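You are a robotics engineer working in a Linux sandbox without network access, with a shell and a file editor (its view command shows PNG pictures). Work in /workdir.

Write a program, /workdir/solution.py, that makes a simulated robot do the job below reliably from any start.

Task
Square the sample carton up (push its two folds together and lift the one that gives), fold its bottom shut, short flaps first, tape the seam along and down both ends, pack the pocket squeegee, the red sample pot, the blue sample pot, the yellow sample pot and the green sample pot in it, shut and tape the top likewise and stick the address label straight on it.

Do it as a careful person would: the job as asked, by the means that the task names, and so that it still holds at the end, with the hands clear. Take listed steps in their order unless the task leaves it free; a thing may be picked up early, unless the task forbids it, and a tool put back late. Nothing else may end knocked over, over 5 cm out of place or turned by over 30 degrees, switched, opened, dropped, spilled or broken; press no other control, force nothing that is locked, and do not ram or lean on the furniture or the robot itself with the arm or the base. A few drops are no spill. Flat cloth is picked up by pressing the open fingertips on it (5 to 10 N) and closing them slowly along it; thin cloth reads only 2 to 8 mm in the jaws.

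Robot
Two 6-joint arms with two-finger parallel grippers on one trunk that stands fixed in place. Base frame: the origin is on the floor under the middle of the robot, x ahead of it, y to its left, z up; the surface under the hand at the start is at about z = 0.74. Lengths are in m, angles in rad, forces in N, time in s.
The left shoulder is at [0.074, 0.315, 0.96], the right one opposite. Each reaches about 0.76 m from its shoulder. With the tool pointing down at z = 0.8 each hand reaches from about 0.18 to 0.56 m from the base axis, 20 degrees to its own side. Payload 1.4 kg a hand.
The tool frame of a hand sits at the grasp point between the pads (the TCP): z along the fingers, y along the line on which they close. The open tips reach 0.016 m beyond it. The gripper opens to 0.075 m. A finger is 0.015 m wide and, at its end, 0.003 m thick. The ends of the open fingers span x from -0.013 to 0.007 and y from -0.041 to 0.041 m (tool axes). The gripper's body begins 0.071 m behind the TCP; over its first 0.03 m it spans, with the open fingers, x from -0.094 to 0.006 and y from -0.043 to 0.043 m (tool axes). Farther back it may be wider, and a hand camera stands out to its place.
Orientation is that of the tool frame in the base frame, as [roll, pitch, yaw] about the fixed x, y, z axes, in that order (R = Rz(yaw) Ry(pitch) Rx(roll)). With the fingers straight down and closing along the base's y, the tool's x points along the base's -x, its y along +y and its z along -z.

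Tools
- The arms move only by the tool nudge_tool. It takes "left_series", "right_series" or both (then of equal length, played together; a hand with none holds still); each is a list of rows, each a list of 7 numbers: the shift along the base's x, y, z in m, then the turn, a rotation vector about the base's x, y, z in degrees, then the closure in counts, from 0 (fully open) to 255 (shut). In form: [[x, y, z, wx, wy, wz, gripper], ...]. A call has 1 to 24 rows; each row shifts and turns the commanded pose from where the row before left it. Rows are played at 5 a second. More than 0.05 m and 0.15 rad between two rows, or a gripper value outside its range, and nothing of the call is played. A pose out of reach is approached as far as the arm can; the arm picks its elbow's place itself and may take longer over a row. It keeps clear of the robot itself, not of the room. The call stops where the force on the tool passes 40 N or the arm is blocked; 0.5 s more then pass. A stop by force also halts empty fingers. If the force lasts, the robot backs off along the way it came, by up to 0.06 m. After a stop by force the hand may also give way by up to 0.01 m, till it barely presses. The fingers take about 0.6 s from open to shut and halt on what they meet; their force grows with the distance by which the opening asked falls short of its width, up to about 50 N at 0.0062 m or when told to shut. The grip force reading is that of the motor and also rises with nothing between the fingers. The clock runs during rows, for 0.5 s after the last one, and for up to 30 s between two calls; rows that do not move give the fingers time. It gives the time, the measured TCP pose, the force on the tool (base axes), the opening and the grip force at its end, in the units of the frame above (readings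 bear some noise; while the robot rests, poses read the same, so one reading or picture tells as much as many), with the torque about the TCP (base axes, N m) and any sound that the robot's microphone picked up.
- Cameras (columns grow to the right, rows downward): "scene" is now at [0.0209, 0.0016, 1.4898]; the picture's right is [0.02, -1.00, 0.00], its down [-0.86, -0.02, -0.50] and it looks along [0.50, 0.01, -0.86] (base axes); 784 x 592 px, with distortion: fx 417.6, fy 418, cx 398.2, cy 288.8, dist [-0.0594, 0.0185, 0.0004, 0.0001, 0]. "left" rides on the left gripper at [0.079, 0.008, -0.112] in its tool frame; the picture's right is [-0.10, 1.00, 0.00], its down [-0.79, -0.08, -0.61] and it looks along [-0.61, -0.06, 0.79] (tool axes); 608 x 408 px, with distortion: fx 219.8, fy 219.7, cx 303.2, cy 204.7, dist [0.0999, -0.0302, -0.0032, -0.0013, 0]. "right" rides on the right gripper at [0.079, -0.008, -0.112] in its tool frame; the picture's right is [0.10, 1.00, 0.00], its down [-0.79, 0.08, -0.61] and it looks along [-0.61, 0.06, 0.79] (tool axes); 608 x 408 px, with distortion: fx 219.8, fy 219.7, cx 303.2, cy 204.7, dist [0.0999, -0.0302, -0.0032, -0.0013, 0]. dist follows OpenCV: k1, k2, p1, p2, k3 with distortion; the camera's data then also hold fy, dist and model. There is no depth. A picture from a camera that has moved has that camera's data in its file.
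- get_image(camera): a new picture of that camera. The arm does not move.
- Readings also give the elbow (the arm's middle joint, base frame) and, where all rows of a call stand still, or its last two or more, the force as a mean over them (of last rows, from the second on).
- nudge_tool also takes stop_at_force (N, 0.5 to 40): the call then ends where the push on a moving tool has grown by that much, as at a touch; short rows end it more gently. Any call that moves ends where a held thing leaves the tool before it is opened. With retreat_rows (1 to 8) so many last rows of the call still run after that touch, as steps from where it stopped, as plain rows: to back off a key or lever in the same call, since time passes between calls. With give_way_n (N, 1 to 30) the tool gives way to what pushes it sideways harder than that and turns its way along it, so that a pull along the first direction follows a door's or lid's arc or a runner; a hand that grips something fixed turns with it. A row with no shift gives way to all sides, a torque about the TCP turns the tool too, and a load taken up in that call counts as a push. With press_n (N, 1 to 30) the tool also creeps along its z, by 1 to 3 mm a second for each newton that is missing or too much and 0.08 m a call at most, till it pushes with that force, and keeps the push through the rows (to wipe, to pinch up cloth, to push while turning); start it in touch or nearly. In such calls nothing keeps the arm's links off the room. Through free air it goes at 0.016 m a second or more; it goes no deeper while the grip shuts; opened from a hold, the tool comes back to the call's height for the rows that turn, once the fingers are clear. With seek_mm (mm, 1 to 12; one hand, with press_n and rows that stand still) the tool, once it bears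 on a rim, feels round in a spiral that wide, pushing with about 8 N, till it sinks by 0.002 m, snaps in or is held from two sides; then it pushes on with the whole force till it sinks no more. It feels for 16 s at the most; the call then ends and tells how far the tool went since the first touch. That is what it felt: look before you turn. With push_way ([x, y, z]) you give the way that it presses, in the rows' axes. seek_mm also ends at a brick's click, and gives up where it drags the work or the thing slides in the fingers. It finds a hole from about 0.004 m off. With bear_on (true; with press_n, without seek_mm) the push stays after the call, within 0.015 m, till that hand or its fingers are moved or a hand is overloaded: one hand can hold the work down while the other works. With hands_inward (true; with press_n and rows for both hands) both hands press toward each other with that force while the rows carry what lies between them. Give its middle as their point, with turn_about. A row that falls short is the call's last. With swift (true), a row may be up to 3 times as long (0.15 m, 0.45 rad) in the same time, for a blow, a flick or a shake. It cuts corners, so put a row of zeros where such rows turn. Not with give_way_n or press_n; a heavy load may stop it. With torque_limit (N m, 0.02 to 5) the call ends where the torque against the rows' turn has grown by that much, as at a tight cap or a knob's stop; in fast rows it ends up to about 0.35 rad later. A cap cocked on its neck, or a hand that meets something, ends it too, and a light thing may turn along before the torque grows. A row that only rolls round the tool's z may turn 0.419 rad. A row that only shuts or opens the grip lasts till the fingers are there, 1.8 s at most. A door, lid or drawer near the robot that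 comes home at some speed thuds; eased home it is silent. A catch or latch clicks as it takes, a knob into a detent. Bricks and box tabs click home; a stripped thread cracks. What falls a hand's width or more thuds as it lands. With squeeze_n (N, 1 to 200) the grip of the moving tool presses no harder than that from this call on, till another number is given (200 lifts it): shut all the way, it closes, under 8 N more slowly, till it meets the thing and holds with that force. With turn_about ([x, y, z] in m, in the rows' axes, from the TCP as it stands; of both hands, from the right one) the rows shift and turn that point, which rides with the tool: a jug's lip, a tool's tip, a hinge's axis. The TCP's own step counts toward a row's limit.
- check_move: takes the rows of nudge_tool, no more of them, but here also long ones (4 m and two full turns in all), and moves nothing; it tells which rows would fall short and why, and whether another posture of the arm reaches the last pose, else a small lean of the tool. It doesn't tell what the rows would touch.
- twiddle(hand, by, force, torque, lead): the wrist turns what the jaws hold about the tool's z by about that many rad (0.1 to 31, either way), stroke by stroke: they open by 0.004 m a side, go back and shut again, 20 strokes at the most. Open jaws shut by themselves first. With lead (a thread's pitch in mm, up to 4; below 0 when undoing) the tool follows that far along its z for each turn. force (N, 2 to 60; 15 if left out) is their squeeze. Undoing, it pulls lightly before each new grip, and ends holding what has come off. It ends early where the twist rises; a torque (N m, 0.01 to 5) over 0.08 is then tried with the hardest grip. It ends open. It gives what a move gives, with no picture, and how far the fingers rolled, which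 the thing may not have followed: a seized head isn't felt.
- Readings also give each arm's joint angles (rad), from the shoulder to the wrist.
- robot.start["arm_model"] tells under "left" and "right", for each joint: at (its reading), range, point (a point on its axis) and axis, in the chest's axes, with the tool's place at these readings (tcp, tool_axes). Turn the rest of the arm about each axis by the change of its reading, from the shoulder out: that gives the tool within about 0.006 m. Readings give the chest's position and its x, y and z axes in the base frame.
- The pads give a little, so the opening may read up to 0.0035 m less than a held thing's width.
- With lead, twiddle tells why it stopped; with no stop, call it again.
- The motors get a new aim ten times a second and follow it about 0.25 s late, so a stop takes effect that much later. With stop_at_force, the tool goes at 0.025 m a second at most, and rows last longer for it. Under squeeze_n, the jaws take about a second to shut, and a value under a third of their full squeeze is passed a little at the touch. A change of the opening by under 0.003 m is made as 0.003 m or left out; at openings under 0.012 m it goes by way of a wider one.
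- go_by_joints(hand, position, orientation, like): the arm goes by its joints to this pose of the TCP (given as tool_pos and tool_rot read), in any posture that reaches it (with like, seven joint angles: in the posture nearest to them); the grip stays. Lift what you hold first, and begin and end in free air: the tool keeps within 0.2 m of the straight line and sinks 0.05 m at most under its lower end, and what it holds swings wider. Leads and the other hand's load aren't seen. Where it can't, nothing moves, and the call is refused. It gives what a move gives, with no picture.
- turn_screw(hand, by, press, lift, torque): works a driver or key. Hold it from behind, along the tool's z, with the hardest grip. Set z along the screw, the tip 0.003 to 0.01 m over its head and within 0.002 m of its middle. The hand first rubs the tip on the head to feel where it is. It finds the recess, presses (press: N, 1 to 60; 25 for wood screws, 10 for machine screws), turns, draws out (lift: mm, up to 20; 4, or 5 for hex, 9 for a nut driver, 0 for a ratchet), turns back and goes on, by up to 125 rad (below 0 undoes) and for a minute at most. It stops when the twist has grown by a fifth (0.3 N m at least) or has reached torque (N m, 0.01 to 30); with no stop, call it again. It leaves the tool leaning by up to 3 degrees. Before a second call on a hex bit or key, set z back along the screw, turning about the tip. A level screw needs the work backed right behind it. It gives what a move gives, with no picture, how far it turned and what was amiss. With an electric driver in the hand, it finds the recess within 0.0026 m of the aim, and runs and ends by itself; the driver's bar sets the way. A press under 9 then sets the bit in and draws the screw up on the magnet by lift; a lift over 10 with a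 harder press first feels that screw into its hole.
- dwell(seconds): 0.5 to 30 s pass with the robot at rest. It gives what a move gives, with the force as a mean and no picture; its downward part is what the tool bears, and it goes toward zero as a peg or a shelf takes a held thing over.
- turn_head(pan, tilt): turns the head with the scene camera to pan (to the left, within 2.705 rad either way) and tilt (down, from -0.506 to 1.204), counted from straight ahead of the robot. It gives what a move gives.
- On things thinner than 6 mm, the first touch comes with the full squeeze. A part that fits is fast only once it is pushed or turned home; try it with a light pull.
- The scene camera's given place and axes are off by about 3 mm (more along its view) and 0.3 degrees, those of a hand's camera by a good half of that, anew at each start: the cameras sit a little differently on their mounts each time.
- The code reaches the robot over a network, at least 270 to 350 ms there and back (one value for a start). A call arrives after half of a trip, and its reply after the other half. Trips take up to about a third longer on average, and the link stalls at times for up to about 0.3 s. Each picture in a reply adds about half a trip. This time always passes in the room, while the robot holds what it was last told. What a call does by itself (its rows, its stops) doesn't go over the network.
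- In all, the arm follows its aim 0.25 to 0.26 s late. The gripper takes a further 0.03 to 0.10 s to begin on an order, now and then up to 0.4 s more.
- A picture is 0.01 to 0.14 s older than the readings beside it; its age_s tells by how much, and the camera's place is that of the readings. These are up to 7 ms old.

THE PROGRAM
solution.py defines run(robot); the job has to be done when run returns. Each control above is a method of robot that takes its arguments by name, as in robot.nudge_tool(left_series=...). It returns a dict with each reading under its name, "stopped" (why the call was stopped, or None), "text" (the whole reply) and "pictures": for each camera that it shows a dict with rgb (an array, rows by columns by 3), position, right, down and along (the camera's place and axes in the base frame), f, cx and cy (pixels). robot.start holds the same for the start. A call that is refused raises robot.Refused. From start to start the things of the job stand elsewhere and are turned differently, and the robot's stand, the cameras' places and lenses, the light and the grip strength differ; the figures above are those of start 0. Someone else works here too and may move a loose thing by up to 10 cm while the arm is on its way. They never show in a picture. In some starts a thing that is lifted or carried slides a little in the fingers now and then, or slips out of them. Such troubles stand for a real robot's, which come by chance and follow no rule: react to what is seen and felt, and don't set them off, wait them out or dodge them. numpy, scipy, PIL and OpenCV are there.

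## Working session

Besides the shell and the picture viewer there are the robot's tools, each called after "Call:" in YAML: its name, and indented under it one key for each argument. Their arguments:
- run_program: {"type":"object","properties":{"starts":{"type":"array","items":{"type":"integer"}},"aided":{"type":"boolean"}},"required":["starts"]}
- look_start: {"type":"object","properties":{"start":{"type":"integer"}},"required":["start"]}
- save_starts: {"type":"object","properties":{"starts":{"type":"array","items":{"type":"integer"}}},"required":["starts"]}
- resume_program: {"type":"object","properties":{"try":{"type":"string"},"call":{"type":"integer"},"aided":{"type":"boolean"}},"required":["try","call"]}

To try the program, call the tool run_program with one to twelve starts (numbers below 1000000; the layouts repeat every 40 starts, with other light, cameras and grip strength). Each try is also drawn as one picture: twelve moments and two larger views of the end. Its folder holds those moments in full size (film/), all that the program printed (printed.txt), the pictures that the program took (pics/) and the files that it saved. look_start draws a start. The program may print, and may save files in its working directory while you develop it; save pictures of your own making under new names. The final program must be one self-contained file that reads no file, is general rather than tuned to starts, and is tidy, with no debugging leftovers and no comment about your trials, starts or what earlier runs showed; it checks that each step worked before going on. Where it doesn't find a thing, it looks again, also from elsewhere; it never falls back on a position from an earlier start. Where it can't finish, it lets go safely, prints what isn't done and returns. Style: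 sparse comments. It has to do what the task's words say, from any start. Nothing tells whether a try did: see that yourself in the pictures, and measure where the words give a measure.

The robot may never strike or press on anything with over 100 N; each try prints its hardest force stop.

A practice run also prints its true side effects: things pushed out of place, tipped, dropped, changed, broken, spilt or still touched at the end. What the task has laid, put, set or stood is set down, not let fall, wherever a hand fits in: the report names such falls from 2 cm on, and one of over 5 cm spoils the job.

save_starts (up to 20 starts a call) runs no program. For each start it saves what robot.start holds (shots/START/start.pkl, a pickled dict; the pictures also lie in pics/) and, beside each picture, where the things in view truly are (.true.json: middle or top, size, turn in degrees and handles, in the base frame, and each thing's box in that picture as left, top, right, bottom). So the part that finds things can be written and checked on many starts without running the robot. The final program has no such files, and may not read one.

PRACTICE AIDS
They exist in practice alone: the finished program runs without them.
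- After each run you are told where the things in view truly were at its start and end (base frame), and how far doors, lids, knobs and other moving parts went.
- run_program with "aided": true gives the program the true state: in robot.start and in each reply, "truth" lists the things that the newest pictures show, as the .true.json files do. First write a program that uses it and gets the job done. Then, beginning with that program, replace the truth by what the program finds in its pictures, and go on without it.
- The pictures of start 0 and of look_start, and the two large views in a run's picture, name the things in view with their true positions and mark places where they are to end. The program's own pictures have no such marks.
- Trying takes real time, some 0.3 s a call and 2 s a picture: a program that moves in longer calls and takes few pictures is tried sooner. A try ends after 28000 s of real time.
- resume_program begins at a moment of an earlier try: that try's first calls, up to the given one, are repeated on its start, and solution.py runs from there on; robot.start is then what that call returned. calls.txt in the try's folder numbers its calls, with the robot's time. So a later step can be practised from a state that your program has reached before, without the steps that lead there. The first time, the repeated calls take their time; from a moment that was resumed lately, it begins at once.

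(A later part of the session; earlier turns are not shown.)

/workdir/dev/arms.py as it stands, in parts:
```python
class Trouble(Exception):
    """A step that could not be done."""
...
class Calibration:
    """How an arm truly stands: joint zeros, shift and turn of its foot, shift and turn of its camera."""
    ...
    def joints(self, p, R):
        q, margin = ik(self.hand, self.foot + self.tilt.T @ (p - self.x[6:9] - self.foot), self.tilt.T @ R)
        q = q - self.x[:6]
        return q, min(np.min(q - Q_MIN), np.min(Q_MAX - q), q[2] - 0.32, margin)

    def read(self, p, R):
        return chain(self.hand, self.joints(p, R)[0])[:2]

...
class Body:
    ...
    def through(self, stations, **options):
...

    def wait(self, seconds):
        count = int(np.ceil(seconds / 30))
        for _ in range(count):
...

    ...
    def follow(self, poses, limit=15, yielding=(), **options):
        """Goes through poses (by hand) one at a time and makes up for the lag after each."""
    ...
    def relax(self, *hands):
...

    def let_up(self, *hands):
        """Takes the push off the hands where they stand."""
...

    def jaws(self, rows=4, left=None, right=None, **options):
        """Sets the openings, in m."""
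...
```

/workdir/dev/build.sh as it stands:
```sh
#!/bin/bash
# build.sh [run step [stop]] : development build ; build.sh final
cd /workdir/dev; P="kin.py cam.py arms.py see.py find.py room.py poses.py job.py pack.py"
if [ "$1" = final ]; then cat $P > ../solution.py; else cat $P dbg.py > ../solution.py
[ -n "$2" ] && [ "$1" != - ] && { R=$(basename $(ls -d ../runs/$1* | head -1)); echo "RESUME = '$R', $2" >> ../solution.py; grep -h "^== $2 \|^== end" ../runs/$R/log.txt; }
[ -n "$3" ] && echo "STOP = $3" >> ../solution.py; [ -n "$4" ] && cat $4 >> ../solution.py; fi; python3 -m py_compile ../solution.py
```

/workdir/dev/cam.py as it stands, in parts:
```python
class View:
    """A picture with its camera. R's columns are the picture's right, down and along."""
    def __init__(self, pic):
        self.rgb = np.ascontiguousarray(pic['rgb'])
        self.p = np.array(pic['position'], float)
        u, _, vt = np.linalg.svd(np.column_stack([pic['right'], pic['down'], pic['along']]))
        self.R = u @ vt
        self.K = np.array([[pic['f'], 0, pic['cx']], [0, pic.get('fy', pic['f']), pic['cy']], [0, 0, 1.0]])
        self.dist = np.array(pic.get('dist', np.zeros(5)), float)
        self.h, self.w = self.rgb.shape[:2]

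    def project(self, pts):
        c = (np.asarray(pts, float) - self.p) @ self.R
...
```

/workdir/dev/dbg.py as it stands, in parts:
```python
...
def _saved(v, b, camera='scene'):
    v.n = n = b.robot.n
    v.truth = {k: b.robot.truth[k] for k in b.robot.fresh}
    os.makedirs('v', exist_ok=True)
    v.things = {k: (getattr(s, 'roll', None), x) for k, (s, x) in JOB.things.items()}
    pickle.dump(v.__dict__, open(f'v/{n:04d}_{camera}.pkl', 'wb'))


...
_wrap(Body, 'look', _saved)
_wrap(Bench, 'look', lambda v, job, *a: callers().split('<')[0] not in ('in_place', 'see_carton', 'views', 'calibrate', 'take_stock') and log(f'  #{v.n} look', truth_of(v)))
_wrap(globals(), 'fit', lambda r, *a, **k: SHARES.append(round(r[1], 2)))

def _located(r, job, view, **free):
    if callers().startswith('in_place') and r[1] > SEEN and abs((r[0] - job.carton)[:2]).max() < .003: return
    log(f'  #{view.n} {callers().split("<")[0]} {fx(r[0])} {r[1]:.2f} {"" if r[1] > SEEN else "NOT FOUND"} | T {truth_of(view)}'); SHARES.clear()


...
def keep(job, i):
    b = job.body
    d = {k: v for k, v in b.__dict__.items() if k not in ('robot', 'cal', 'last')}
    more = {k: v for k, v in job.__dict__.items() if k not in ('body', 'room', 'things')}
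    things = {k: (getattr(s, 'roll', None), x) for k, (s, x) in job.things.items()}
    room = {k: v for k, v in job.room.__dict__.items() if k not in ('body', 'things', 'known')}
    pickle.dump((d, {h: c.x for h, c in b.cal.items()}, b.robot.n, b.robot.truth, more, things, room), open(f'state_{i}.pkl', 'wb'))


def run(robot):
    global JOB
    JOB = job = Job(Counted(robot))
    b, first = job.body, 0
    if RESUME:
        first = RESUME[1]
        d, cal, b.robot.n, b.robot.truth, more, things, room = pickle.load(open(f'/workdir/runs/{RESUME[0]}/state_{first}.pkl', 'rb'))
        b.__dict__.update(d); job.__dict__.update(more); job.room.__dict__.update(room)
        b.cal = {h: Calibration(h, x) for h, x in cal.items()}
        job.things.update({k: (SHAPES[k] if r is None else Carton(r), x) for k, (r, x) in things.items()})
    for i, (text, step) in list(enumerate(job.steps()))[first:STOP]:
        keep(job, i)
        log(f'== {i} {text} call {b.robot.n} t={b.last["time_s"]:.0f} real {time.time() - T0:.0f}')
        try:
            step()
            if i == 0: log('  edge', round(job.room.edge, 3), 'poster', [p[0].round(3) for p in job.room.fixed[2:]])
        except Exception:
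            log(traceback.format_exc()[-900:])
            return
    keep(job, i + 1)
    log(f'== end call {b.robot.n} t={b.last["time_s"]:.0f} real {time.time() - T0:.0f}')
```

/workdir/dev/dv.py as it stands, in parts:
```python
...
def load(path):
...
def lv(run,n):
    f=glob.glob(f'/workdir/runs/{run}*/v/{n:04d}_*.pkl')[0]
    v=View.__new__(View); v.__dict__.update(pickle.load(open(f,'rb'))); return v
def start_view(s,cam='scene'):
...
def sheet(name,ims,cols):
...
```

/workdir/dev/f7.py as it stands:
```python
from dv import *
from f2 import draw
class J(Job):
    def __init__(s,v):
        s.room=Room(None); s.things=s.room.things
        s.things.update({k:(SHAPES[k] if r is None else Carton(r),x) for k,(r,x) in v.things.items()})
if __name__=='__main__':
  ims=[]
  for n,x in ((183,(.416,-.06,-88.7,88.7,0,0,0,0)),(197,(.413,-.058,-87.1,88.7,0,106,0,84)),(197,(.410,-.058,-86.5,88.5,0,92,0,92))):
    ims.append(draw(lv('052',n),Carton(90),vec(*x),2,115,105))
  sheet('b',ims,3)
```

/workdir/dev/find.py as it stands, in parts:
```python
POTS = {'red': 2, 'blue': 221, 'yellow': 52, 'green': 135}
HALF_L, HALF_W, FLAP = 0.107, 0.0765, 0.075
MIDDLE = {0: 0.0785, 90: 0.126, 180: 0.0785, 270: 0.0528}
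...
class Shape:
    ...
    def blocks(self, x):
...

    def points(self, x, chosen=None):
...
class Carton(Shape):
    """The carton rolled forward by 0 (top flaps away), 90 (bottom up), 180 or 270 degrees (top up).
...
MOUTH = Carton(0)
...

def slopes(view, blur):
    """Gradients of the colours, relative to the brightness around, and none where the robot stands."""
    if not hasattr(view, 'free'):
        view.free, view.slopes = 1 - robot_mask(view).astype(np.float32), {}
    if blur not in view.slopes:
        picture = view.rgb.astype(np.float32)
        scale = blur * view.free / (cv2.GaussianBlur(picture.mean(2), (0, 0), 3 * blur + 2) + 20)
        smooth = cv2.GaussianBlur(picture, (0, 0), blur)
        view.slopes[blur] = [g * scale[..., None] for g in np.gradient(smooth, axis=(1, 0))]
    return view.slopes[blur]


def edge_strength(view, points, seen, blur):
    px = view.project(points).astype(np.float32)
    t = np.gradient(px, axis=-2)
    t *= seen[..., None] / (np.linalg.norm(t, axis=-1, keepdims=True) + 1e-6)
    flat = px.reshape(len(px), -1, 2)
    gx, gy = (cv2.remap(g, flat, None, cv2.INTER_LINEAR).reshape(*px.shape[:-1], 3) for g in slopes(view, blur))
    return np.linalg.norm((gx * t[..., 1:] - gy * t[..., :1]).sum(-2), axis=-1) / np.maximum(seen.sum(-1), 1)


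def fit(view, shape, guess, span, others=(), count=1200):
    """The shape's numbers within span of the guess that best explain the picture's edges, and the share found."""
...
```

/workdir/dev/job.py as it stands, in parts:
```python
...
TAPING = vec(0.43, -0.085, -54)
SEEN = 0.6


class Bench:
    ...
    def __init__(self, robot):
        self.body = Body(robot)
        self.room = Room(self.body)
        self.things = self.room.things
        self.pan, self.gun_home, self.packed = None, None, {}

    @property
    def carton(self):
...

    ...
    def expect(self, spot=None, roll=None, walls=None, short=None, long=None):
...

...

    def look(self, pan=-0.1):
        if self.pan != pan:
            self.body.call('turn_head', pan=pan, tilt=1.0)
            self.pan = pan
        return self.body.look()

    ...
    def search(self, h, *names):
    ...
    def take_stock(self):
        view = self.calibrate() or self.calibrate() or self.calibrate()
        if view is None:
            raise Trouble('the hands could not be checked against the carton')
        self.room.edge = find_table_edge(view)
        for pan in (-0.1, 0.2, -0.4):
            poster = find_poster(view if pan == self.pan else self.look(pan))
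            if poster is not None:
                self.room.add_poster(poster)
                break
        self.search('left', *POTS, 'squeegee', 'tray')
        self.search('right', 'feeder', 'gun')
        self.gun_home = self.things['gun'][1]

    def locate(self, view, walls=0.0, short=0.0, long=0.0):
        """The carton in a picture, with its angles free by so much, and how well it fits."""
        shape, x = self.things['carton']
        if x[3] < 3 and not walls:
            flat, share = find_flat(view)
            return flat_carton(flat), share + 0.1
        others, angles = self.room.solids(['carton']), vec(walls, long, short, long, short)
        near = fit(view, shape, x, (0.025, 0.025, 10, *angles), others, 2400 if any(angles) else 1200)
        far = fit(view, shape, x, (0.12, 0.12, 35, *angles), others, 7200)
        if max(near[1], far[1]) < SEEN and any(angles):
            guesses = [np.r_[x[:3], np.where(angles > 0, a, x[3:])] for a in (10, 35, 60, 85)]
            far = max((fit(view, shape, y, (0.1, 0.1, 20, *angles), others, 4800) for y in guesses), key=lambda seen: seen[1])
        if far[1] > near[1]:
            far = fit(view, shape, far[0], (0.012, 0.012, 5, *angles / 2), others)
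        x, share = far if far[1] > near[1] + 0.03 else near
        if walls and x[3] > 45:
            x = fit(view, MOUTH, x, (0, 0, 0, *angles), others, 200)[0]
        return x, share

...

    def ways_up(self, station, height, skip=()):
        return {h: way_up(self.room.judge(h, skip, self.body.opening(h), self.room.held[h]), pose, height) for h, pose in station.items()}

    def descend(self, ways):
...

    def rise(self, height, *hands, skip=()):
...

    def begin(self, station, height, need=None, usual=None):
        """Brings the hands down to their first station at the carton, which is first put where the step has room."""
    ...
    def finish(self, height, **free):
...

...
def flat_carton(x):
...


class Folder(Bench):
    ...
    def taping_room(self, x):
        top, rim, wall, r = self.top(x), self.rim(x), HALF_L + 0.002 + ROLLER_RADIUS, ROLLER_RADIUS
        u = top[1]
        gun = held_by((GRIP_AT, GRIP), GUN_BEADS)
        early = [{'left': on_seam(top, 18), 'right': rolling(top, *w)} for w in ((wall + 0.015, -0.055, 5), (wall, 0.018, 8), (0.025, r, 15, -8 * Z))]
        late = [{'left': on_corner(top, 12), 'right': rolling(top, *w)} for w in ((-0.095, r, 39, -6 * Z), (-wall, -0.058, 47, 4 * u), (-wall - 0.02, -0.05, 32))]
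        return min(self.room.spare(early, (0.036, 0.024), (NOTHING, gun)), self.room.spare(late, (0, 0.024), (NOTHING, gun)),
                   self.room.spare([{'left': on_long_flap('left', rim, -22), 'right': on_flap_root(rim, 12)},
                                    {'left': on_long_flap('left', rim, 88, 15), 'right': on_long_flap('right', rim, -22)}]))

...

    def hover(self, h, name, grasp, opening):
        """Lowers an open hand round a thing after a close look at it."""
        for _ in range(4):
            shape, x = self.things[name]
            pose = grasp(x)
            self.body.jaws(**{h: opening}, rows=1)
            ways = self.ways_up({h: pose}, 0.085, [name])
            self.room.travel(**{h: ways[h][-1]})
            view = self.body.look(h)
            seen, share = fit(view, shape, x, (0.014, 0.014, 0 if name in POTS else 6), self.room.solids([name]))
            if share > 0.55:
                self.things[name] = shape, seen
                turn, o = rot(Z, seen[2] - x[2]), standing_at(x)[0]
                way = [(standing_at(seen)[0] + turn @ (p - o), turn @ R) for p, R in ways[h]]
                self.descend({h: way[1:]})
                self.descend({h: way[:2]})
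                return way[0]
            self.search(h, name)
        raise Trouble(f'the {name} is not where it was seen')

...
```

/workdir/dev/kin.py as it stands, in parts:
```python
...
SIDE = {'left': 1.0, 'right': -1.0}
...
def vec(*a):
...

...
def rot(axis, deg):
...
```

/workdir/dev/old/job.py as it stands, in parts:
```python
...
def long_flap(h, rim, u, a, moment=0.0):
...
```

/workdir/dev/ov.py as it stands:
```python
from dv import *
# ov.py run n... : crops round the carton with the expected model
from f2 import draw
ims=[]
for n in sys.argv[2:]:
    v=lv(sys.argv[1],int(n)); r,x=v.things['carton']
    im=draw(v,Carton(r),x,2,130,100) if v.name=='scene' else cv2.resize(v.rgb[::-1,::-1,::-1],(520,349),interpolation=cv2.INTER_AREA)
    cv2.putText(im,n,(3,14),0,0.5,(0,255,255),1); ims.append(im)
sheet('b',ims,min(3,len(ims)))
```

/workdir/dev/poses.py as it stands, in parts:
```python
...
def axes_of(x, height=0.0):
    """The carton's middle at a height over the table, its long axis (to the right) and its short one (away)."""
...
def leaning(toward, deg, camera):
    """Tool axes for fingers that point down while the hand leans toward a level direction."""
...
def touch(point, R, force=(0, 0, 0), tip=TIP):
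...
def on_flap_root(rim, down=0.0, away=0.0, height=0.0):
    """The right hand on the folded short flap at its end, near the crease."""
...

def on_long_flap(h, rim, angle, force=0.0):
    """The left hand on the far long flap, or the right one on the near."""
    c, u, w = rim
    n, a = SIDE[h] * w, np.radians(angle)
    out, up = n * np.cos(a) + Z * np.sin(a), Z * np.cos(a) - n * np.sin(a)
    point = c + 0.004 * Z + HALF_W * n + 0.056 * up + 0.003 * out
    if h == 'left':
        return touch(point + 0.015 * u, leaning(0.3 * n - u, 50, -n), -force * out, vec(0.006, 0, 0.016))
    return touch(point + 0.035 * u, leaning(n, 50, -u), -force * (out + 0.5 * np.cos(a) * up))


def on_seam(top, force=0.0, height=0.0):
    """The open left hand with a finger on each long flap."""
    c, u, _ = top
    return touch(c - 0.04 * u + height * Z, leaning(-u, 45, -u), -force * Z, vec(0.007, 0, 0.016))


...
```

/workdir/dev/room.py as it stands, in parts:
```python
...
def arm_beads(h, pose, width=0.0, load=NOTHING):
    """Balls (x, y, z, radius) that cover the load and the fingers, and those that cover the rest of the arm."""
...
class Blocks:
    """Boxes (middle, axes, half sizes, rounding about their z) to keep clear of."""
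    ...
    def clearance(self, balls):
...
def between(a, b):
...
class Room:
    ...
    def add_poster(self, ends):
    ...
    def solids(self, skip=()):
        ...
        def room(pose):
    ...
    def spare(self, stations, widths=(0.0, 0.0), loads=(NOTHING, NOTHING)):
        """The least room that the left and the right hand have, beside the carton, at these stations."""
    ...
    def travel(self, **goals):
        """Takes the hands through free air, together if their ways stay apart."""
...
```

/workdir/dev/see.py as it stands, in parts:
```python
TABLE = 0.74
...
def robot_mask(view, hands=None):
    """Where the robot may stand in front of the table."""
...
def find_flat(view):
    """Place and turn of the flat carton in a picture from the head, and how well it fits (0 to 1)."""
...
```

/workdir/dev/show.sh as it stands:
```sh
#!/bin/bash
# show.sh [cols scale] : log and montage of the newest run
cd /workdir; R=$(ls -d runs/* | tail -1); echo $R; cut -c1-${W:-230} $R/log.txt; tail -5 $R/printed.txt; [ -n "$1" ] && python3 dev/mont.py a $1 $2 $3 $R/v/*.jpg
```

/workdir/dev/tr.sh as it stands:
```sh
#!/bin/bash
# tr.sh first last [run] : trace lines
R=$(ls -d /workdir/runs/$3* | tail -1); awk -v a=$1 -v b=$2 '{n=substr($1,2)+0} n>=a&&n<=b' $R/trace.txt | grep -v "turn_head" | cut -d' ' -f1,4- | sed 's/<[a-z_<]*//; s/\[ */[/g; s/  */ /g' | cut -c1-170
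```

```bash
cd /workdir/dev; python3 - <<'E'
s=open('find.py').read()
old=s[s.index("def slopes(view, blur):"):s.index("def edge_strength")]
new='''def slopes(view, blur):
    """Gradients of the colours, relative to the brightness around; none on the robot or where the backdrop has the same."""
    if view.free is None:
        view.free = 1 - robot_mask(view).astype(np.float32)
    if blur not in view.slopes:
        picture = view.rgb.astype(np.float32)
        scale = blur * view.free / (cv2.GaussianBlur(picture.mean(2), (0, 0), 3 * blur + 2) + 20)
        smooth = cv2.GaussianBlur(picture, (0, 0), blur)
        found = [g * scale[..., None] for g in np.gradient(smooth, axis=(1, 0))]
        if view.backdrop:
            middle = vec(0.5, -0.1, TABLE)
            shift = np.c_[np.eye(2), view.project(middle) - view.backdrop.project(middle)]
            fresh = [g - cv2.warpAffine(old, shift, (view.w, view.h)) for g, old in zip(found, slopes(view.backdrop, blur))]
            before, after = (cv2.GaussianBlur((gx * gx + gy * gy).sum(2), (0, 0), blur)[..., None] for gx, gy in (found, fresh))
            found = [np.where(after < before, new, g) for g, new in zip(found, fresh)]
        view.slopes[blur] = found
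    return view.slopes[blur]


'''
open('find.py','w').write(s.replace(old,new))
s=open('cam.py').read()
s=s.replace("        self.h, self.w = self.rgb.shape[:2]\n","        self.h, self.w = self.rgb.shape[:2]\n        self.free, self.slopes, self.backdrop = None, {}, None\n")
open('cam.py','w').write(s)
s=open('dv.py').read()
s=s.replace("v=View.__new__(View); v.__dict__.update(pickle.load(open(f,'rb'))); return v","v=View.__new__(View); v.__dict__.update(pickle.load(open(f,'rb'))); v.free,v.slopes,v.backdrop=None,{},None; return v")
open('dv.py','w').write(s)
E
cat > f12.py <<'E'
from dv import *
from f2 import draw
from f7 import J
bg=lv('048',36)
ims=[]
for r,n,true in (('052',183,(.416,-.06,-88.7,88.7,0,0,0,0)),('052',197,(.41,-.058,-86.5,88.5,0,92,0,92)),('053',210,(.442,-.041,-52.9,88.7,0,92,0,92)),('053',239,(.483,-.015,-51.8,88.7,17,92,52,92)),('054',257,(.391,-.144,-24,88.7,48,92,1,92))):
  for b in (None,bg):
    v=lv(r,n); v.backdrop=b; j=J(v); others=j.room.solids(['carton'])
    t=fit(v,Carton(90),true,(.01,.01,4,0,0,0,0,0),others)
    wrong=[fit(v,Carton(90),(x,y,yaw,88.7,a,88,a,88),(.12,.12,35,0,0,0,0,0),others,7200) for x,y,yaw,a in ((.45,-.1,-54,52),(.45,-.1,-54,85),(.5,-.1,-100,0))]
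    print(r,n,bool(b),t[0][:3],round(t[1],2),[(w[0][:3].round(2),round(w[1],2)) for w in wrong])
  gx,gy=slopes(v,1.3); ims.append((np.sqrt((gx*gx+gy*gy).sum(2))[90:400,260:640]*2500).clip(0,255).astype(np.uint8))
sheet('b',ims,3)
E
time python3 f12.py
```

```text
052 183 False [  0.4155  -0.0601 -88.7547] 0.77 [(array([  0.57,  -0.06, -87.42]), 0.76), (array([  0.57,  -0.06, -86.22]), 0.74), (array([  0.57,  -0.06, -85.89]), 0.74)]
052 183 True [  0.4155  -0.0601 -88.7832] 0.76 [(array([  0.57,  -0.06, -87.81]), 0.62), (array([  0.57,  -0.06, -87.06]), 0.56), (array([  0.42,  -0.06, -88.7 ]), 0.62)]
052 197 False [  0.4129  -0.0577 -86.8823] 0.71 [(array([  0.56,  -0.07, -54.83]), 0.57), (array([  0.57,  -0.1 , -64.98]), 0.59), (array([  0.57,  -0.05, -87.24]), 0.63)]
052 197 True [  0.4129  -0.0577 -86.873 ] 0.68 [(array([  0.5 ,  -0.14, -91.02]), 0.44), (array([  0.56,  -0.08, -29.68]), 0.44), (array([  0.41,  -0.06, -87.48]), 0.67)]
053 210 False [  0.4433  -0.0432 -53.2943] 0.66 [(array([  0.55,  -0.  , -77.65]), 0.48), (array([  0.54,  -0.01, -80.29]), 0.47), (array([   0.59,   -0.02, -109.93]), 0.63)]
053 210 True [  0.444   -0.0431 -53.2742] 0.66 [(array([  0.55,   0.  , -77.02]), 0.43), (array([  0.54,  -0.  , -77.65]), 0.45), (array([   0.48,   -0.04, -106.37]), 0.47)]
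053 239 False [  0.4826  -0.0142 -51.8657] 0.71 [(array([  0.48,  -0.01, -52.08]), 0.65), (array([  0.5 ,   0.01, -73.78]), 0.58), (array([  0.61,  -0.09, -92.33]), 0.62)]
053 239 True [  0.4828  -0.0142 -51.697 ] 0.7 [(array([  0.48,  -0.01, -52.08]), 0.62), (array([  0.5 ,   0.01, -73.78]), 0.54), (array([   0.5 ,   -0.01, -131.55]), 0.43)]
054 257 False [  0.3927  -0.1437 -23.1101] 0.83 [(array([  0.39,  -0.15, -23.48]), 0.71), (array([  0.54,  -0.15, -24.28]), 0.57), (array([   0.52,   -0.09, -102.72]), 0.58)]
054 257 True [  0.3925  -0.1436 -23.0135] 0.83 [(array([  0.39,  -0.14, -23.37]), 0.7), (array([  0.39,  -0.14, -23.3 ]), 0.57), (array([   0.45,   -0.14, -107.54]), 0.45)]
real	0m17.217s
user	0m14.658s
sys	0m0.778s
```

View /workdir/pics/b.png

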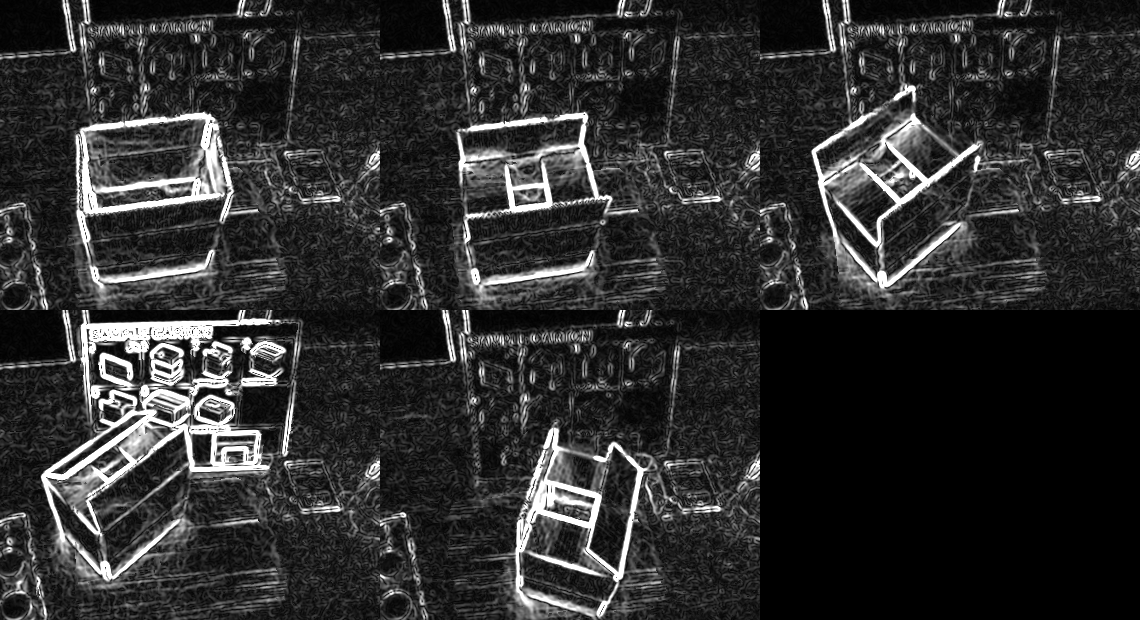

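```bash
cd /workdir/dev; python3 - <<'E'
s=open('job.py').read()
s=s.replace("SEEN = 0.6\n","PANS, SEEN = (-0.1, 0.15, -0.35), 0.56\n")
s=s.replace("        self.pan, self.gun_home, self.packed = None, None, {}\n","        self.pan, self.gun_home, self.packed, self.backdrops = None, None, {}, {}\n")
s=s.replace("    def look(self, pan=-0.1):","    def look(self, pan=PANS[0]):")
old=s[s.index("        for pan in (-0.1, 0.2, -0.4):"):s.index("        self.search('left', *POTS, 'squeegee', 'tray')")]
s=s.replace(old,'''        self.backdrops = {pan: backdrop(view if pan == PANS[0] else self.look(pan), self.carton) for pan in PANS}
        poster = next((ends for ends in map(find_poster, self.backdrops.values()) if ends is not None), None)
        if poster is not None:
            self.room.add_poster(poster)
''')
old=s[s.index("    def locate(self"):s.index("    def ways_up")]
s=s.replace(old,'''    def locate(self, pan=PANS[0], walls=0.0, short=0.0, long=0.0):
        """The carton in a new picture, with its angles free by so much, and how well it fits."""
        view, (shape, x) = self.look(pan), self.things['carton']
        if x[3] < 3 and not walls:
            flat, share = find_flat(view)
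            return flat_carton(flat), share + 0.06
        view.backdrop = self.backdrops[pan]
        others, angles = self.room.solids(['carton']), vec(walls, long, short, long, short)

        def better(seen, other):
            other = fit(view, shape, other[0], (0.012, 0.012, 5, *angles / 2), others) if other[1] > seen[1] - 0.03 else other
            return other if other[1] > seen[1] + 0.025 else seen
        seen = fit(view, shape, x, (0.025, 0.025, 10, *angles), others, 2400 if any(angles) else 1200)
        seen = better(seen, fit(view, shape, x, (0.12, 0.12, 35, *angles), others, 7200))
        if any(angles):
            for angle in (10, 35, 60, 85) * (seen[1] < SEEN + 0.05):
                seen = better(seen, fit(view, shape, np.r_[x[:3], np.where(angles > 0, angle, x[3:])], (0.1, 0.1, 20, *angles), others, 4800))
            if not walls:
                seen = better(seen, fit(view, shape, np.r_[seen[0][:3], np.where(angles > 0, 45, x[3:])], (0.006, 0.006, 2, *50 * (angles > 0)), others, 2400))
        x, share = seen
        if walls and x[3] > 45:
            x = fit(view, MOUTH, x, (0, 0, 0, *angles), others, 200)[0]
        return x, share

    def see_carton(self, **free):
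        for pan in PANS:
            x, share = self.locate(pan, **free)
            if share > SEEN:
                self.things['carton'] = self.things['carton'][0], x
                return x
        raise Trouble('the carton is not as it should be')

    def in_place(self):
        x, share = self.locate()
        return share < SEEN or (np.linalg.norm(x[:2] - self.carton[:2]) < 0.012 and abs(x[2] - self.carton[2]) < 5)

''')
old=s[s.index("                   self.room.spare([{'left': on_long_flap('left', rim, -22)"):s.index("    def hover(")]
s=s.replace(old,'''                   self.room.spare([{'left': on_far_flap(rim, -22), 'right': on_flap_root(rim, 14)},
                                    {'left': on_far_flap(rim, 88, 1.1), 'right': on_near_flap(rim, -22)}]))

    def fold_long(self):
        """Folds one long flap after the other, while the other hand holds down what has been folded before."""
        body, angles = self.body, (-8, 0, 6, 13, 21, 29, 37, 46, 55, 64, 73, 81, 88)

        def moment(angle):
            return np.interp(angle, (-5, 0, 10, 90), (0, 0.2, 0.33, 0.55))

        def station(x):
            return {'left': on_far_flap(self.rim(x), x[6] - 22), 'right': on_flap_root(self.rim(x), height=0.02)}
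        for _ in range(3):
            body.jaws(left=0, right=0, rows=1)
            x = self.begin(station, 0.07, self.taping_room, TAPING)
            rim = self.rim(x)
            body.follow([{'right': on_flap_root(rim, down)} for down in (2, 8, 14)], limit=4, yielding=['right'], step=0.008)
            body.follow([{'left': on_far_flap(rim, a, moment(a))} for a in angles if a > x[6] - 12], limit=6, step=0.012)
            body.follow([{'left': on_far_flap(rim, 88, 1.1)}] * 2, limit=4, yielding=['left'], step=0.012)
            body.let_up('right')
            self.expect(long=(x[4], 88))
            self.rise(0.04, 'right')
            self.look()
            ways = self.ways_up({'right': on_near_flap(rim, x[4] - 22)}, 0.04)
            self.room.travel(right=ways['right'][-1])
            self.descend(ways)
            body.follow([{'right': on_near_flap(rim, a, moment(a))} for a in angles if a > x[4] - 12], limit=6, step=0.012)
            self.look()
            body.wait(30)
            body.relax(*SIDE)
            body.through([{'left': on_far_flap(rim, a, max(0, a - 55) / 90), 'right': on_near_flap(rim, a, max(0, a - 55) / 90)} for a in (88, 78, 68, 58, 48, 36)], step=0.012)
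            self.expect(long=52)
            if self.finish(0.06, long=16)[[4, 6]].min() > 40:
                return
        raise Trouble('the long flaps do not stay down')

''')
open('job.py','w').write(s)
s=open('poses.py').read()
old=s[s.index("def on_long_flap("):s.index("def on_seam(")]
s=s.replace(old,'''def long_flap(rim, side, angle):
    """The middle of a long flap's crease, the way up the flap and the way out of it."""
    c, _, w = rim
    a = np.radians(angle)
    return c + 0.004 * Z + HALF_W * side * w, Z * np.cos(a) - side * w * np.sin(a), side * w * np.cos(a) + Z * np.sin(a)


def on_far_flap(rim, angle, moment=0.0):
    """The left hand slants over the flap's edge, and so presses down as it pulls; later its tip bears on the face."""
    (crease, up, out), (_, u, w) = long_flap(rim, 1, angle), rim
    toward = rot(Z, np.interp(angle, (40, 85), (45, -15))) @ -u
    R = leaning(toward, np.interp(angle, (40, 85), (55, 48)), toward)
    if angle > 45:
        lever = np.interp(angle, (45, 88), (0.059, 0.064))
        return touch(crease + lever * up + 0.003 * out - 0.018 * u, R, -moment / lever * out, vec(0.007, 0, 0.016))
    return touch(crease + FLAP * up + 0.003 * out - 0.03 * u, R, -moment / FLAP * (w + Z) / ((w + Z) @ out), vec(0.007, 0, -0.004))


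def on_near_flap(rim, angle, moment=0.0):
    (crease, up, out), (_, u, w) = long_flap(rim, -1, angle), rim
    return touch(crease + 0.06 * up + 0.003 * out + 0.03 * u, leaning(-w, 50, -u), -moment / 0.06 * (out + 0.6 * np.cos(np.radians(angle)) * up))


''')
open('poses.py','w').write(s)
s=open('find.py').read()
s=s.replace('''def edge_strength(''','''def backdrop(view, flat):
    """The picture with the flat carton blanked out."""
    view.free = 1 - robot_mask(view).astype(np.float32)
    hull = cv2.convexHull(view.project(Carton(0).points(flat[None]).reshape(-1, 3)).astype(np.int32))
    cv2.polylines(view.free, [hull], True, 0, 15)
    cv2.fillConvexPoly(view.free, hull, 0)
    view.slopes = {}
    return view


def edge_strength(''')
open('find.py','w').write(s)
s=open('dbg.py').read()
s=s.replace("('in_place', 'see_carton', 'views', 'calibrate', 'take_stock')","('locate', 'views', 'calibrate', 'take_stock')")
s=s.replace("def _located(r, job, view, **free):\n","def _located(r, job, pan=None, **free):\n    view = job.body.robot.view\n")
s=s.replace("    v.n = n = b.robot.n\n","    v.n = n = b.robot.n; b.robot.view = v\n")
s=s.replace("    things = {k: (getattr(s, 'roll', None), x) for k, (s, x) in job.things.items()}\n    room","    more['backdrops'] = {p: {**v.__dict__, 'slopes': {}} for p, v in job.backdrops.items()}\n    things = {k: (getattr(s, 'roll', None), x) for k, (s, x) in job.things.items()}\n    room")
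s=s.replace("        b.cal = {h: Calibration(h, x) for h, x in cal.items()}\n","""        b.cal = {h: Calibration(h, x) for h, x in cal.items()}
        for p in PANS:
            v = View.__new__(View); v.__dict__.update(more['backdrops'][p] if 'backdrops' in more else pickle.load(open('/workdir/runs/048_start16/v/0036_scene.pkl', 'rb')))
            if 'backdrops' not in more: v.backdrop = None; backdrop(v, v.things['carton'][1])
            job.backdrops[p] = v
""")
open('dbg.py','w').write(s)
E
cat > k1.py <<'E'
from dv import *
for roll in (90,270):
  x=vec(.44,-.05,-53,90,0,90,0,90); rim=axes_of(x,MIDDLE[roll]+.047); cal={h:Calibration(h) for h in SIDE}
  out=[]
  for a in (-22,0,20,40,46,55,64,73,88):
    p=on_far_flap(rim,a,.4); y=x.copy(); y[6]=max(a,0); B=Carton(roll).blocks(y)
    t,arm=arm_beads('left',p); far=[i for i,b in enumerate(B) if np.linalg.norm(b[0]-(long_flap(rim,1,max(a,0))[0]+.0375*long_flap(rim,1,max(a,0))[1]))<.012]
    oth=np.concatenate(arm_beads('right',on_flap_root(rim)))
    out.append((a,round(cal['left'].joints(*p[:2])[1],2),round(1000*Blocks([b for i,b in enumerate(B) if i not in far]).clearance(np.r_[t,arm])),round(1000*Blocks([B[i] for i in far]).clearance(np.r_[t,arm])),round(1000*between(np.r_[t,arm],oth))))
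  print(roll,out); out=[]
  for a in (-22,0,20,40,55,70,88):
    p=on_near_flap(rim,a,.4); y=x.copy(); y[6]=88; y[4]=max(a,0); B=Blocks(Carton(roll).blocks(y))
    L=np.concatenate(arm_beads('left',on_far_flap(rim,88)))
    out.append((a,round(cal['right'].joints(*p[:2])[1],2),round(1000*B.clearance(L[(L[:,2]>rim[0][2]+.02)])),round(1000*B.clearance(arm_beads('right',p)[1])),round(1000*between(L,np.concatenate(arm_beads('right',p))))))
  print(roll,out)
E
python3 k1.py; ./build.sh 053 4 8
```

```text
90 [(-22, np.float64(1.15), 57, 12, 172), (0, np.float64(1.1), 44, 1, 162), (20, np.float64(1.05), 22, 2, 148), (40, np.float64(1.01), 8, 0, 131), (46, np.float64(1.14), 25, 0, 126), (55, np.float64(1.26), 42, 1, 121), (64, np.float64(1.25), 35, 1, 113), (73, np.float64(1.28), 28, 1, 106), (88, np.float64(1.11), 15, 2, 98)]
90 [(-22, np.float64(0.64), 11, 91, 109), (0, np.float64(0.72), 11, 78, 88), (20, np.float64(0.73), 11, 83, 70), (40, np.float64(0.72), 11, 87, 55), (55, np.float64(0.71), 11, 77, 45), (70, np.float64(0.7), 11, 61, 38), (88, np.float64(0.7), 11, 44, 37)]
270 [(-22, np.float64(1.15), 57, 12, 172), (0, np.float64(1.1), 44, 1, 162), (20, np.float64(1.05), 22, 2, 148), (40, np.float64(1.01), 8, 0, 131), (46, np.float64(1.14), 25, 0, 126), (55, np.float64(1.09), 42, 1, 121), (64, np.float64(1.09), 35, 1, 113), (73, np.float64(1.12), 28, 1, 106), (88, np.float64(1.11), 15, 2, 98)]
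270 [(-22, np.float64(0.43), 11, 91, 109), (0, np.float64(0.52), 11, 78, 88), (20, np.float64(0.58), 11, 83, 70), (40, np.float64(0.63), 11, 87, 55), (55, np.float64(0.65), 11, 77, 45), (70, np.float64(0.66), 11, 61, 38), (88, np.float64(0.66), 11, 44, 37)]
== 4 fold the long bottom flaps call 197 t=475 real 374
```

Call:
resume_program:
  try: "053_start16"
  call: 197
  aided: true

```text
start 16: the program ran to its end; ended at 872 s after 169 calls; force stops 0; side effects: none; picture: runs/055_start16/film.png
truly, at the start (base frame, m): sample carton middle [0.407, -0.03, 0.742], turned -85.0 degrees; pocket squeegee middle [0.456, 0.258, 0.755], turned 105.0 degrees; sample carton inside top [0.363, -0.034, 0.818], turned -85.0 degrees; red sample pot middle [0.387, 0.2, 0.765], turned 90.0 degrees; blue sample pot middle [0.37, 0.285, 0.765], turned 99.0 degrees; yellow sample pot middle [0.304, 0.183, 0.765], turned 108.0 degrees; green sample pot middle [0.287, 0.268, 0.765], turned 117.0 degrees; address label middle [0.483, -0.394, 0.815], turned -91.0 degrees; sample carton front bottom flap middle [0.319, -0.038, 0.742], turned to 0.0 degrees (shut 90.0, open 0.0); sample carton left bottom flap middle [0.32, -0.007, 0.748], turned to 0.0 degrees (shut 90.0, open 0.0); sample carton back bottom flap middle [0.331, -0.187, 0.751], turned to 0.0 degrees (shut 90.0, open 0.0); goods tray middle [0.379, 0.243, 0.746], turned 102.0 degrees; sample carton left wall middle [0.405, 0.0, 0.748], turned to 2.0 degrees (shut 90.0, open 0.0); sample carton back wall middle [0.419, -0.18, 0.751], turned to 178.0 degrees (shut 90.0, open 0.0); sample carton left top flap middle [0.49, 0.006, 0.748], turned to 0.0 degrees (shut 90.0, open 0.0); sample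 carton front top flap middle [0.496, -0.023, 0.742], turned to 0.0 degrees (shut 90.0, open 0.0)
truly, at the end (base frame, m): sample carton middle [0.41, -0.048, 0.866], turned -54.0 degrees; pocket squeegee middle [0.456, 0.258, 0.755], turned 105.0 degrees; sample carton inside top [0.472, -0.002, 0.911], turned -54.0 degrees; red sample pot middle [0.387, 0.2, 0.765], turned 90.0 degrees; blue sample pot middle [0.37, 0.285, 0.765], turned 99.0 degrees; yellow sample pot middle [0.304, 0.183, 0.765], turned 108.0 degrees; green sample pot middle [0.287, 0.268, 0.765], turned 117.0 degrees; address label middle [0.483, -0.394, 0.815], turned -91.0 degrees; red tape gun middle [0.407, -0.555, 0.769], turned 7.0 degrees; label feeder middle [0.509, -0.394, 0.777], turned -91.0 degrees; goods tray middle [0.379, 0.243, 0.746], turned 102.0 degrees
truly, parts that move: sample carton front bottom flap turns from 90 (shut) to 0 (open) degrees: 0 at the start, -1.9 to 4.2 on the way, -1.1 at the end; sample carton left bottom flap turns from 90 (shut) to 0 (open) degrees: 0 at the start, 0 to 142.5 on the way, 93.4 at the end; sample carton back bottom flap turns from 90 (shut) to 0 (open) degrees: 0 at the start, -1.3 to 91.1 on the way, 53.2 at the end; sample carton left wall turns from 90 (shut) to 0 (open) degrees: 2 at the start, 2 to 92.9 on the way, 87.4 at the end; sample carton back wall turns from 90 (shut) to 0 (open) degrees: 178 at the start, 87.1 to 178 on the way, 87.9 at the end; sample carton left top flap turns from 90 (shut) to 0 (open) degrees: 0 at the start, 0 to 1.3 on the way, 1.2 at the end; sample carton front top flap turns from 90 (shut) to 0 (open) degrees: 0 at the start, -3.6 to 4.4 on the way, -0.5 at the end; sample carton right wall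 turns from 90 (shut) to 0 (open) degrees: 88.3 at the start, 88.3 to 88.7 on the way, 88.7 at the end
```

```bash
cd /workdir/dev; ./show.sh
```

```text
runs/055_start16
== 4 fold the long bottom flaps call 197 t=476 real 1
  #210 see_carton [444 -40 -52.9 88.7 0 88 0 88] 0.70  | T 
  arranged [444 -40 -52.9] need 22 stand 18
  #212 in_place [440 -41 -53.7 88.7 0 88 0 88] 0.66  | T [442 -42 866] 34.9 bw=91 lb=91 lw=89 rb=92
  #236 look [434 -46 866] 36.8 bb=91 bw=93 lb=95 lw=87 rb=106
  #253 look bb=89 Fb=-2 Ft=-4 lb=125 lw=87 rb=92
  #258 see_carton [435 -9 -48.4 88.7 28 88 38 88] 0.63  | T 
  #272 see_carton [443 -38 -54.9 88.7 28 88 38 88] 0.63  | T 
  arranged [443 -38 -54.9] need 13 stand 20
  #292 look bb=82 lb=142 lw=92 rb=99
  #305 look bb=82 bt=2 lb=140 lw=87 rb=92
  #310 see_carton [451 -16 -56.2 88.7 24 88 36 88] 0.67  | T 
  #325 see_carton [443 -40 -55.6 88.7 24 88 36 88] 0.65  | T 
  arranged [443 -40 -55.6] need 10 stand 20
  #346 look bb=83 lb=141 lw=92 rb=92
  #361 look bb=83 Fb=-2 lb=140 lw=87 rb=92
  #366 see_carton [451 -16 -56.5 88.7 33 88 36 88] 0.63  | T 
Traceback (most recent call last):
  File "solution.py", line 2307, in run
    step()
    ~~~~^^
  File "solution.py", line 1718, in fold_long
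    raise Trouble('the long flaps do not stay down')
<run_path>.Trouble: the long flaps do not stay down
```

```bash
cd /workdir/dev; ./tr.sh 212 258; python3 ov.py 055 236 253 258
```

```text
#213 descend t=516 | l [518 47 992] lag [-1 -1 4] 0d F [1 0 1] w0 | r [472 -139 953] lag [1 -3 8] 1d F [7 0 2] w0 
#214 descend t=518 | l [518 47 989] lag [-1 -1 0] 0d F [-2 2 0] w0 | r [470 -136 944] lag [-2 0 -1] 1d F [-2 0 1] w0 
#215 descend t=518 | l [518 48 989] lag [-1 0 0] 0d F [0 1 1] w0 | r [471 -136 942] lag [-1 0 -4] 0d F [-8 0 -2] w0 
#216 fold_long t=520 | l [518 48 989] lag [-1 0 0] 0d F [0 1 0] w0 | r [471 -135 924] lag [-1 0 -1] 0d F [5 0 3] w0 
#217 fold_long t=522 | l [518 48 989] lag [-1 0 0] 0d F [0 1 1] w0 | r [471 -137 917] lag [0 -1 -8] 1d F [0 0 8] w0 
#218 fold_long t=524 | l [518 48 989] lag [-1 0 0] 0d F [0 1 1] w0 | r [471 -138 916] lag [0 -2 -9] 1d F [-5 0 12] w0 
#219 fold_long t=525 | l [507 37 988] lag [2 0 -6] 0d F [1 0 -2] w0 | r [471 -137 916] lag [0 -2 -9] 1d F [-1 1 12] w0 
#220 fold_long t=526 | l [493 28 988] lag [-3 -3 -7] 2d F [3 2 3] w0 | r [471 -137 916] lag [0 -2 -9] 1d F [-1 0 12] w0 
#221 fold_long t=527 | l [486 25 991] lag [-4 -1 -4] 1d F [8 -4 4] w0 | r [471 -138 916] lag [-1 -2 -9] 1d F [0 0 12] w0 
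#222 fold_long t=528 | l [481 24 991] lag [-2 3 -3] 1d F [6 -3 4] w0 | r [469 -138 916] lag [-3 -2 -9] 1d F [0 0 11] w0 
#223 fold_long t=530 | l [476 21 990] lag [1 6 -1] 2d F [0 6 0] w0 | r [468 -138 916] lag [-4 -3 -9] 1d F [-1 0 11] w0 
#224 fold_long t=531 | l [470 17 990] lag [3 8 2] 2d F [4 1 3] w0 | r [467 -139 916] lag [-5 -3 -9] 1d F [0 0 13] w0 
#225 fold_long t=532 | l [458 5 984] lag [-2 1 2] 1d F [2 3 4] w0 | r [466 -139 916] lag [-5 -3 -9] 2d F [-1 -1 14] w0 
#226 fold_long t=533 | l [445 -9 971] lag [-9 -8 -4] 2d F [2 2 6] w0 | r [466 -139 916] lag [-5 -3 -9] 2d F [-1 0 12] w0 
#227 fold_long t=535 | l [449 -7 968] lag [0 -3 -1] 1d F [5 -2 6] w0 | r [466 -139 916] lag [-5 -3 -9] 2d F [-1 0 12] w0 
#228 fold_long t=536 | l [449 -6 967] lag [4 0 5] 1d F [2 1 5] w0 | r [466 -139 916] lag [-5 -3 -9] 2d F [-1 -1 14] w0 
#229 fold_long t=537 | l [445 -9 957] lag [3 -1 3] 1d F [1 0 5] w0 | r [466 -139 916] lag [-5 -3 -9] 2d F [-2 0 13] w0 
#230 fold_long t=538 | l [451 1 944] lag [10 11 -2] 3d F [0 4 5] w0 | r [466 -139 916] lag [-5 -3 -9] 2d F [-1 0 12] w0 
#231 fold_long t=540 | l [449 -7 942] lag [8 4 4] 2d F [-1 3 6] w0 | r [466 -139 916] lag [-5 -3 -9] 2d F [-2 1 13] w0 
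#232 fold_long t=542 | l [414 -18 927] lag [-26 -7 -11] 7d F [-1 1 15] w0 | r [467 -139 916] lag [-5 -3 -9] 2d F [0 0 13] w0 
#233 fold_long t=543 | l [435 -15 927] lag [-6 -4 -11] 1d F [0 0 14] w0 | r [467 -139 916] lag [-5 -3 -9] 2d F [0 0 12] w0 
#234 fold_long t=545 | l [434 -15 927] lag [-6 -4 -11] 1d F [0 1 17] w0 | r [464 -137 920] lag [-3 2 4] 1d F [1 0 0] w0 
#235 rise t=546 | l [435 -15 927] lag [-6 -4 -11] 1d F [0 -1 16] w0 | r [466 -138 963] lag [-1 1 7] 1d F [-9 0 -3] w0 
#237 fold_long t=551 | l [435 -15 927] lag [-5 -4 -11] 1d F [1 0 15] w0 | r [369 -134 1025] lag [0 -4 3] 0d F [2 0 2] w0 
#238 descend t=552 | l [435 -15 927] lag [-5 -4 -11] 1d F [0 0 15] w0 | r [369 -132 986] lag [-1 -2 4] 0d F [0 -1 2] w0 
#239 descend t=553 | l [435 -15 927] lag [-5 -4 -11] 1d F [0 0 15] w0 | r [369 -130 982] lag [0 0 0] 0d F [1 -1 2] w0 
#240 fold_long t=555 | l [435 -15 927] lag [-5 -4 -11] 1d F [0 0 16] w0 | r [377 -122 982] lag [-3 -1 -4] 0d F [0 0 -1] w0 
#241 fold_long t=556 | l [435 -15 927] lag [-6 -4 -11] 1d F [-1 0 16] w0 | r [386 -119 980] lag [-1 -2 -7] 1d F [-2 -2 0] w0 
#242 fold_long t=557 | l [435 -15 927] lag [-6 -4 -11] 1d F [1 0 15] w0 | r [391 -114 980] lag [-1 -1 -7] 1d F [-5 -4 -2] w0 
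#243 fold_long t=558 | l [434 -14 926] lag [-6 -3 -12] 1d F [0 0 14] w0 | r [395 -111 977] lag [-3 -3 -9] 2d F [-5 -2 -2] w0 
#244 fold_long t=559 | l [403 17 867] lag [-38 28 -71] 14d F [0 0 4] w0 | r [402 -105 978] lag [-3 -1 -6] 1d F [-3 -1 0] w0 
#245 fold_long t=560 | l [401 21 864] lag [-40 32 -74] 16d F [0 -2 3] w0 | r [406 -102 974] lag [-5 -3 -8] 1d F [-2 -1 -1] w0 
#246 fold_long t=561 | l [402 23 864] lag [-39 34 -74] 16d F [0 -2 4] w0 | r [408 -97 966] lag [-8 -2 -11] 3d F [-3 -2 0] w0 
#247 fold_long t=562 | l [402 25 863] lag [-38 36 -75] 16d F [0 -1 4] w0 | r [417 -93 962] lag [-6 -3 -9] 3d F [-3 -1 -2] w0 
#248 fold_long t=563 | l [403 26 863] lag [-38 37 -75] 16d F [0 -1 3] w0 | r [420 -90 953] lag [-7 -4 -12] 3d F [-4 -2 0] w0 
#249 fold_long t=564 | l [403 26 863] lag [-37 37 -75] 16d F [1 0 4] w0 | r [422 -89 940] lag [-9 -6 -16] 4d F [-6 -2 -1] w0 
#250 fold_long t=566 | l [403 27 863] lag [-37 38 -75] 16d F [2 -1 4] w0 | r [424 -87 931] lag [-11 -7 -16] 4d F [-1 -2 2] w0 
#251 fold_long t=567 | l [404 28 863] lag [-36 39 -75] 16d F [2 1 3] w0 | r [427 -85 927] lag [-10 -6 -13] 3d F [-7 -6 3] w0 
#252 fold_long t=568 | l [406 30 863] lag [-35 41 -75] 17d F [2 0 4] w0 | r [429 -84 926] lag [-8 -5 -6] 2d F [-4 -4 7] w0 
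#254 fold_long t=600 | l [406 30 863] lag [-35 41 -75] 17d F [3 0 4] w0 | r [429 -84 926] lag [-8 -5 -6] 2d F [-4 -3 7] w0 
#255 fold_long t=605 | l [459 5 982] lag [-1 1 -1] 0d F [-3 4 -1] w0 | r [418 -96 980] lag [2 -1 2] 0d F [3 3 0] w0 
#256 rise t=606 | l [462 3 1036] lag [1 -1 -7] 0d F [-1 1 -1] w0 | r [416 -98 1035] lag [1 -3 -2] 0d F [-1 0 -2] w0 
#257 park t=611 
```

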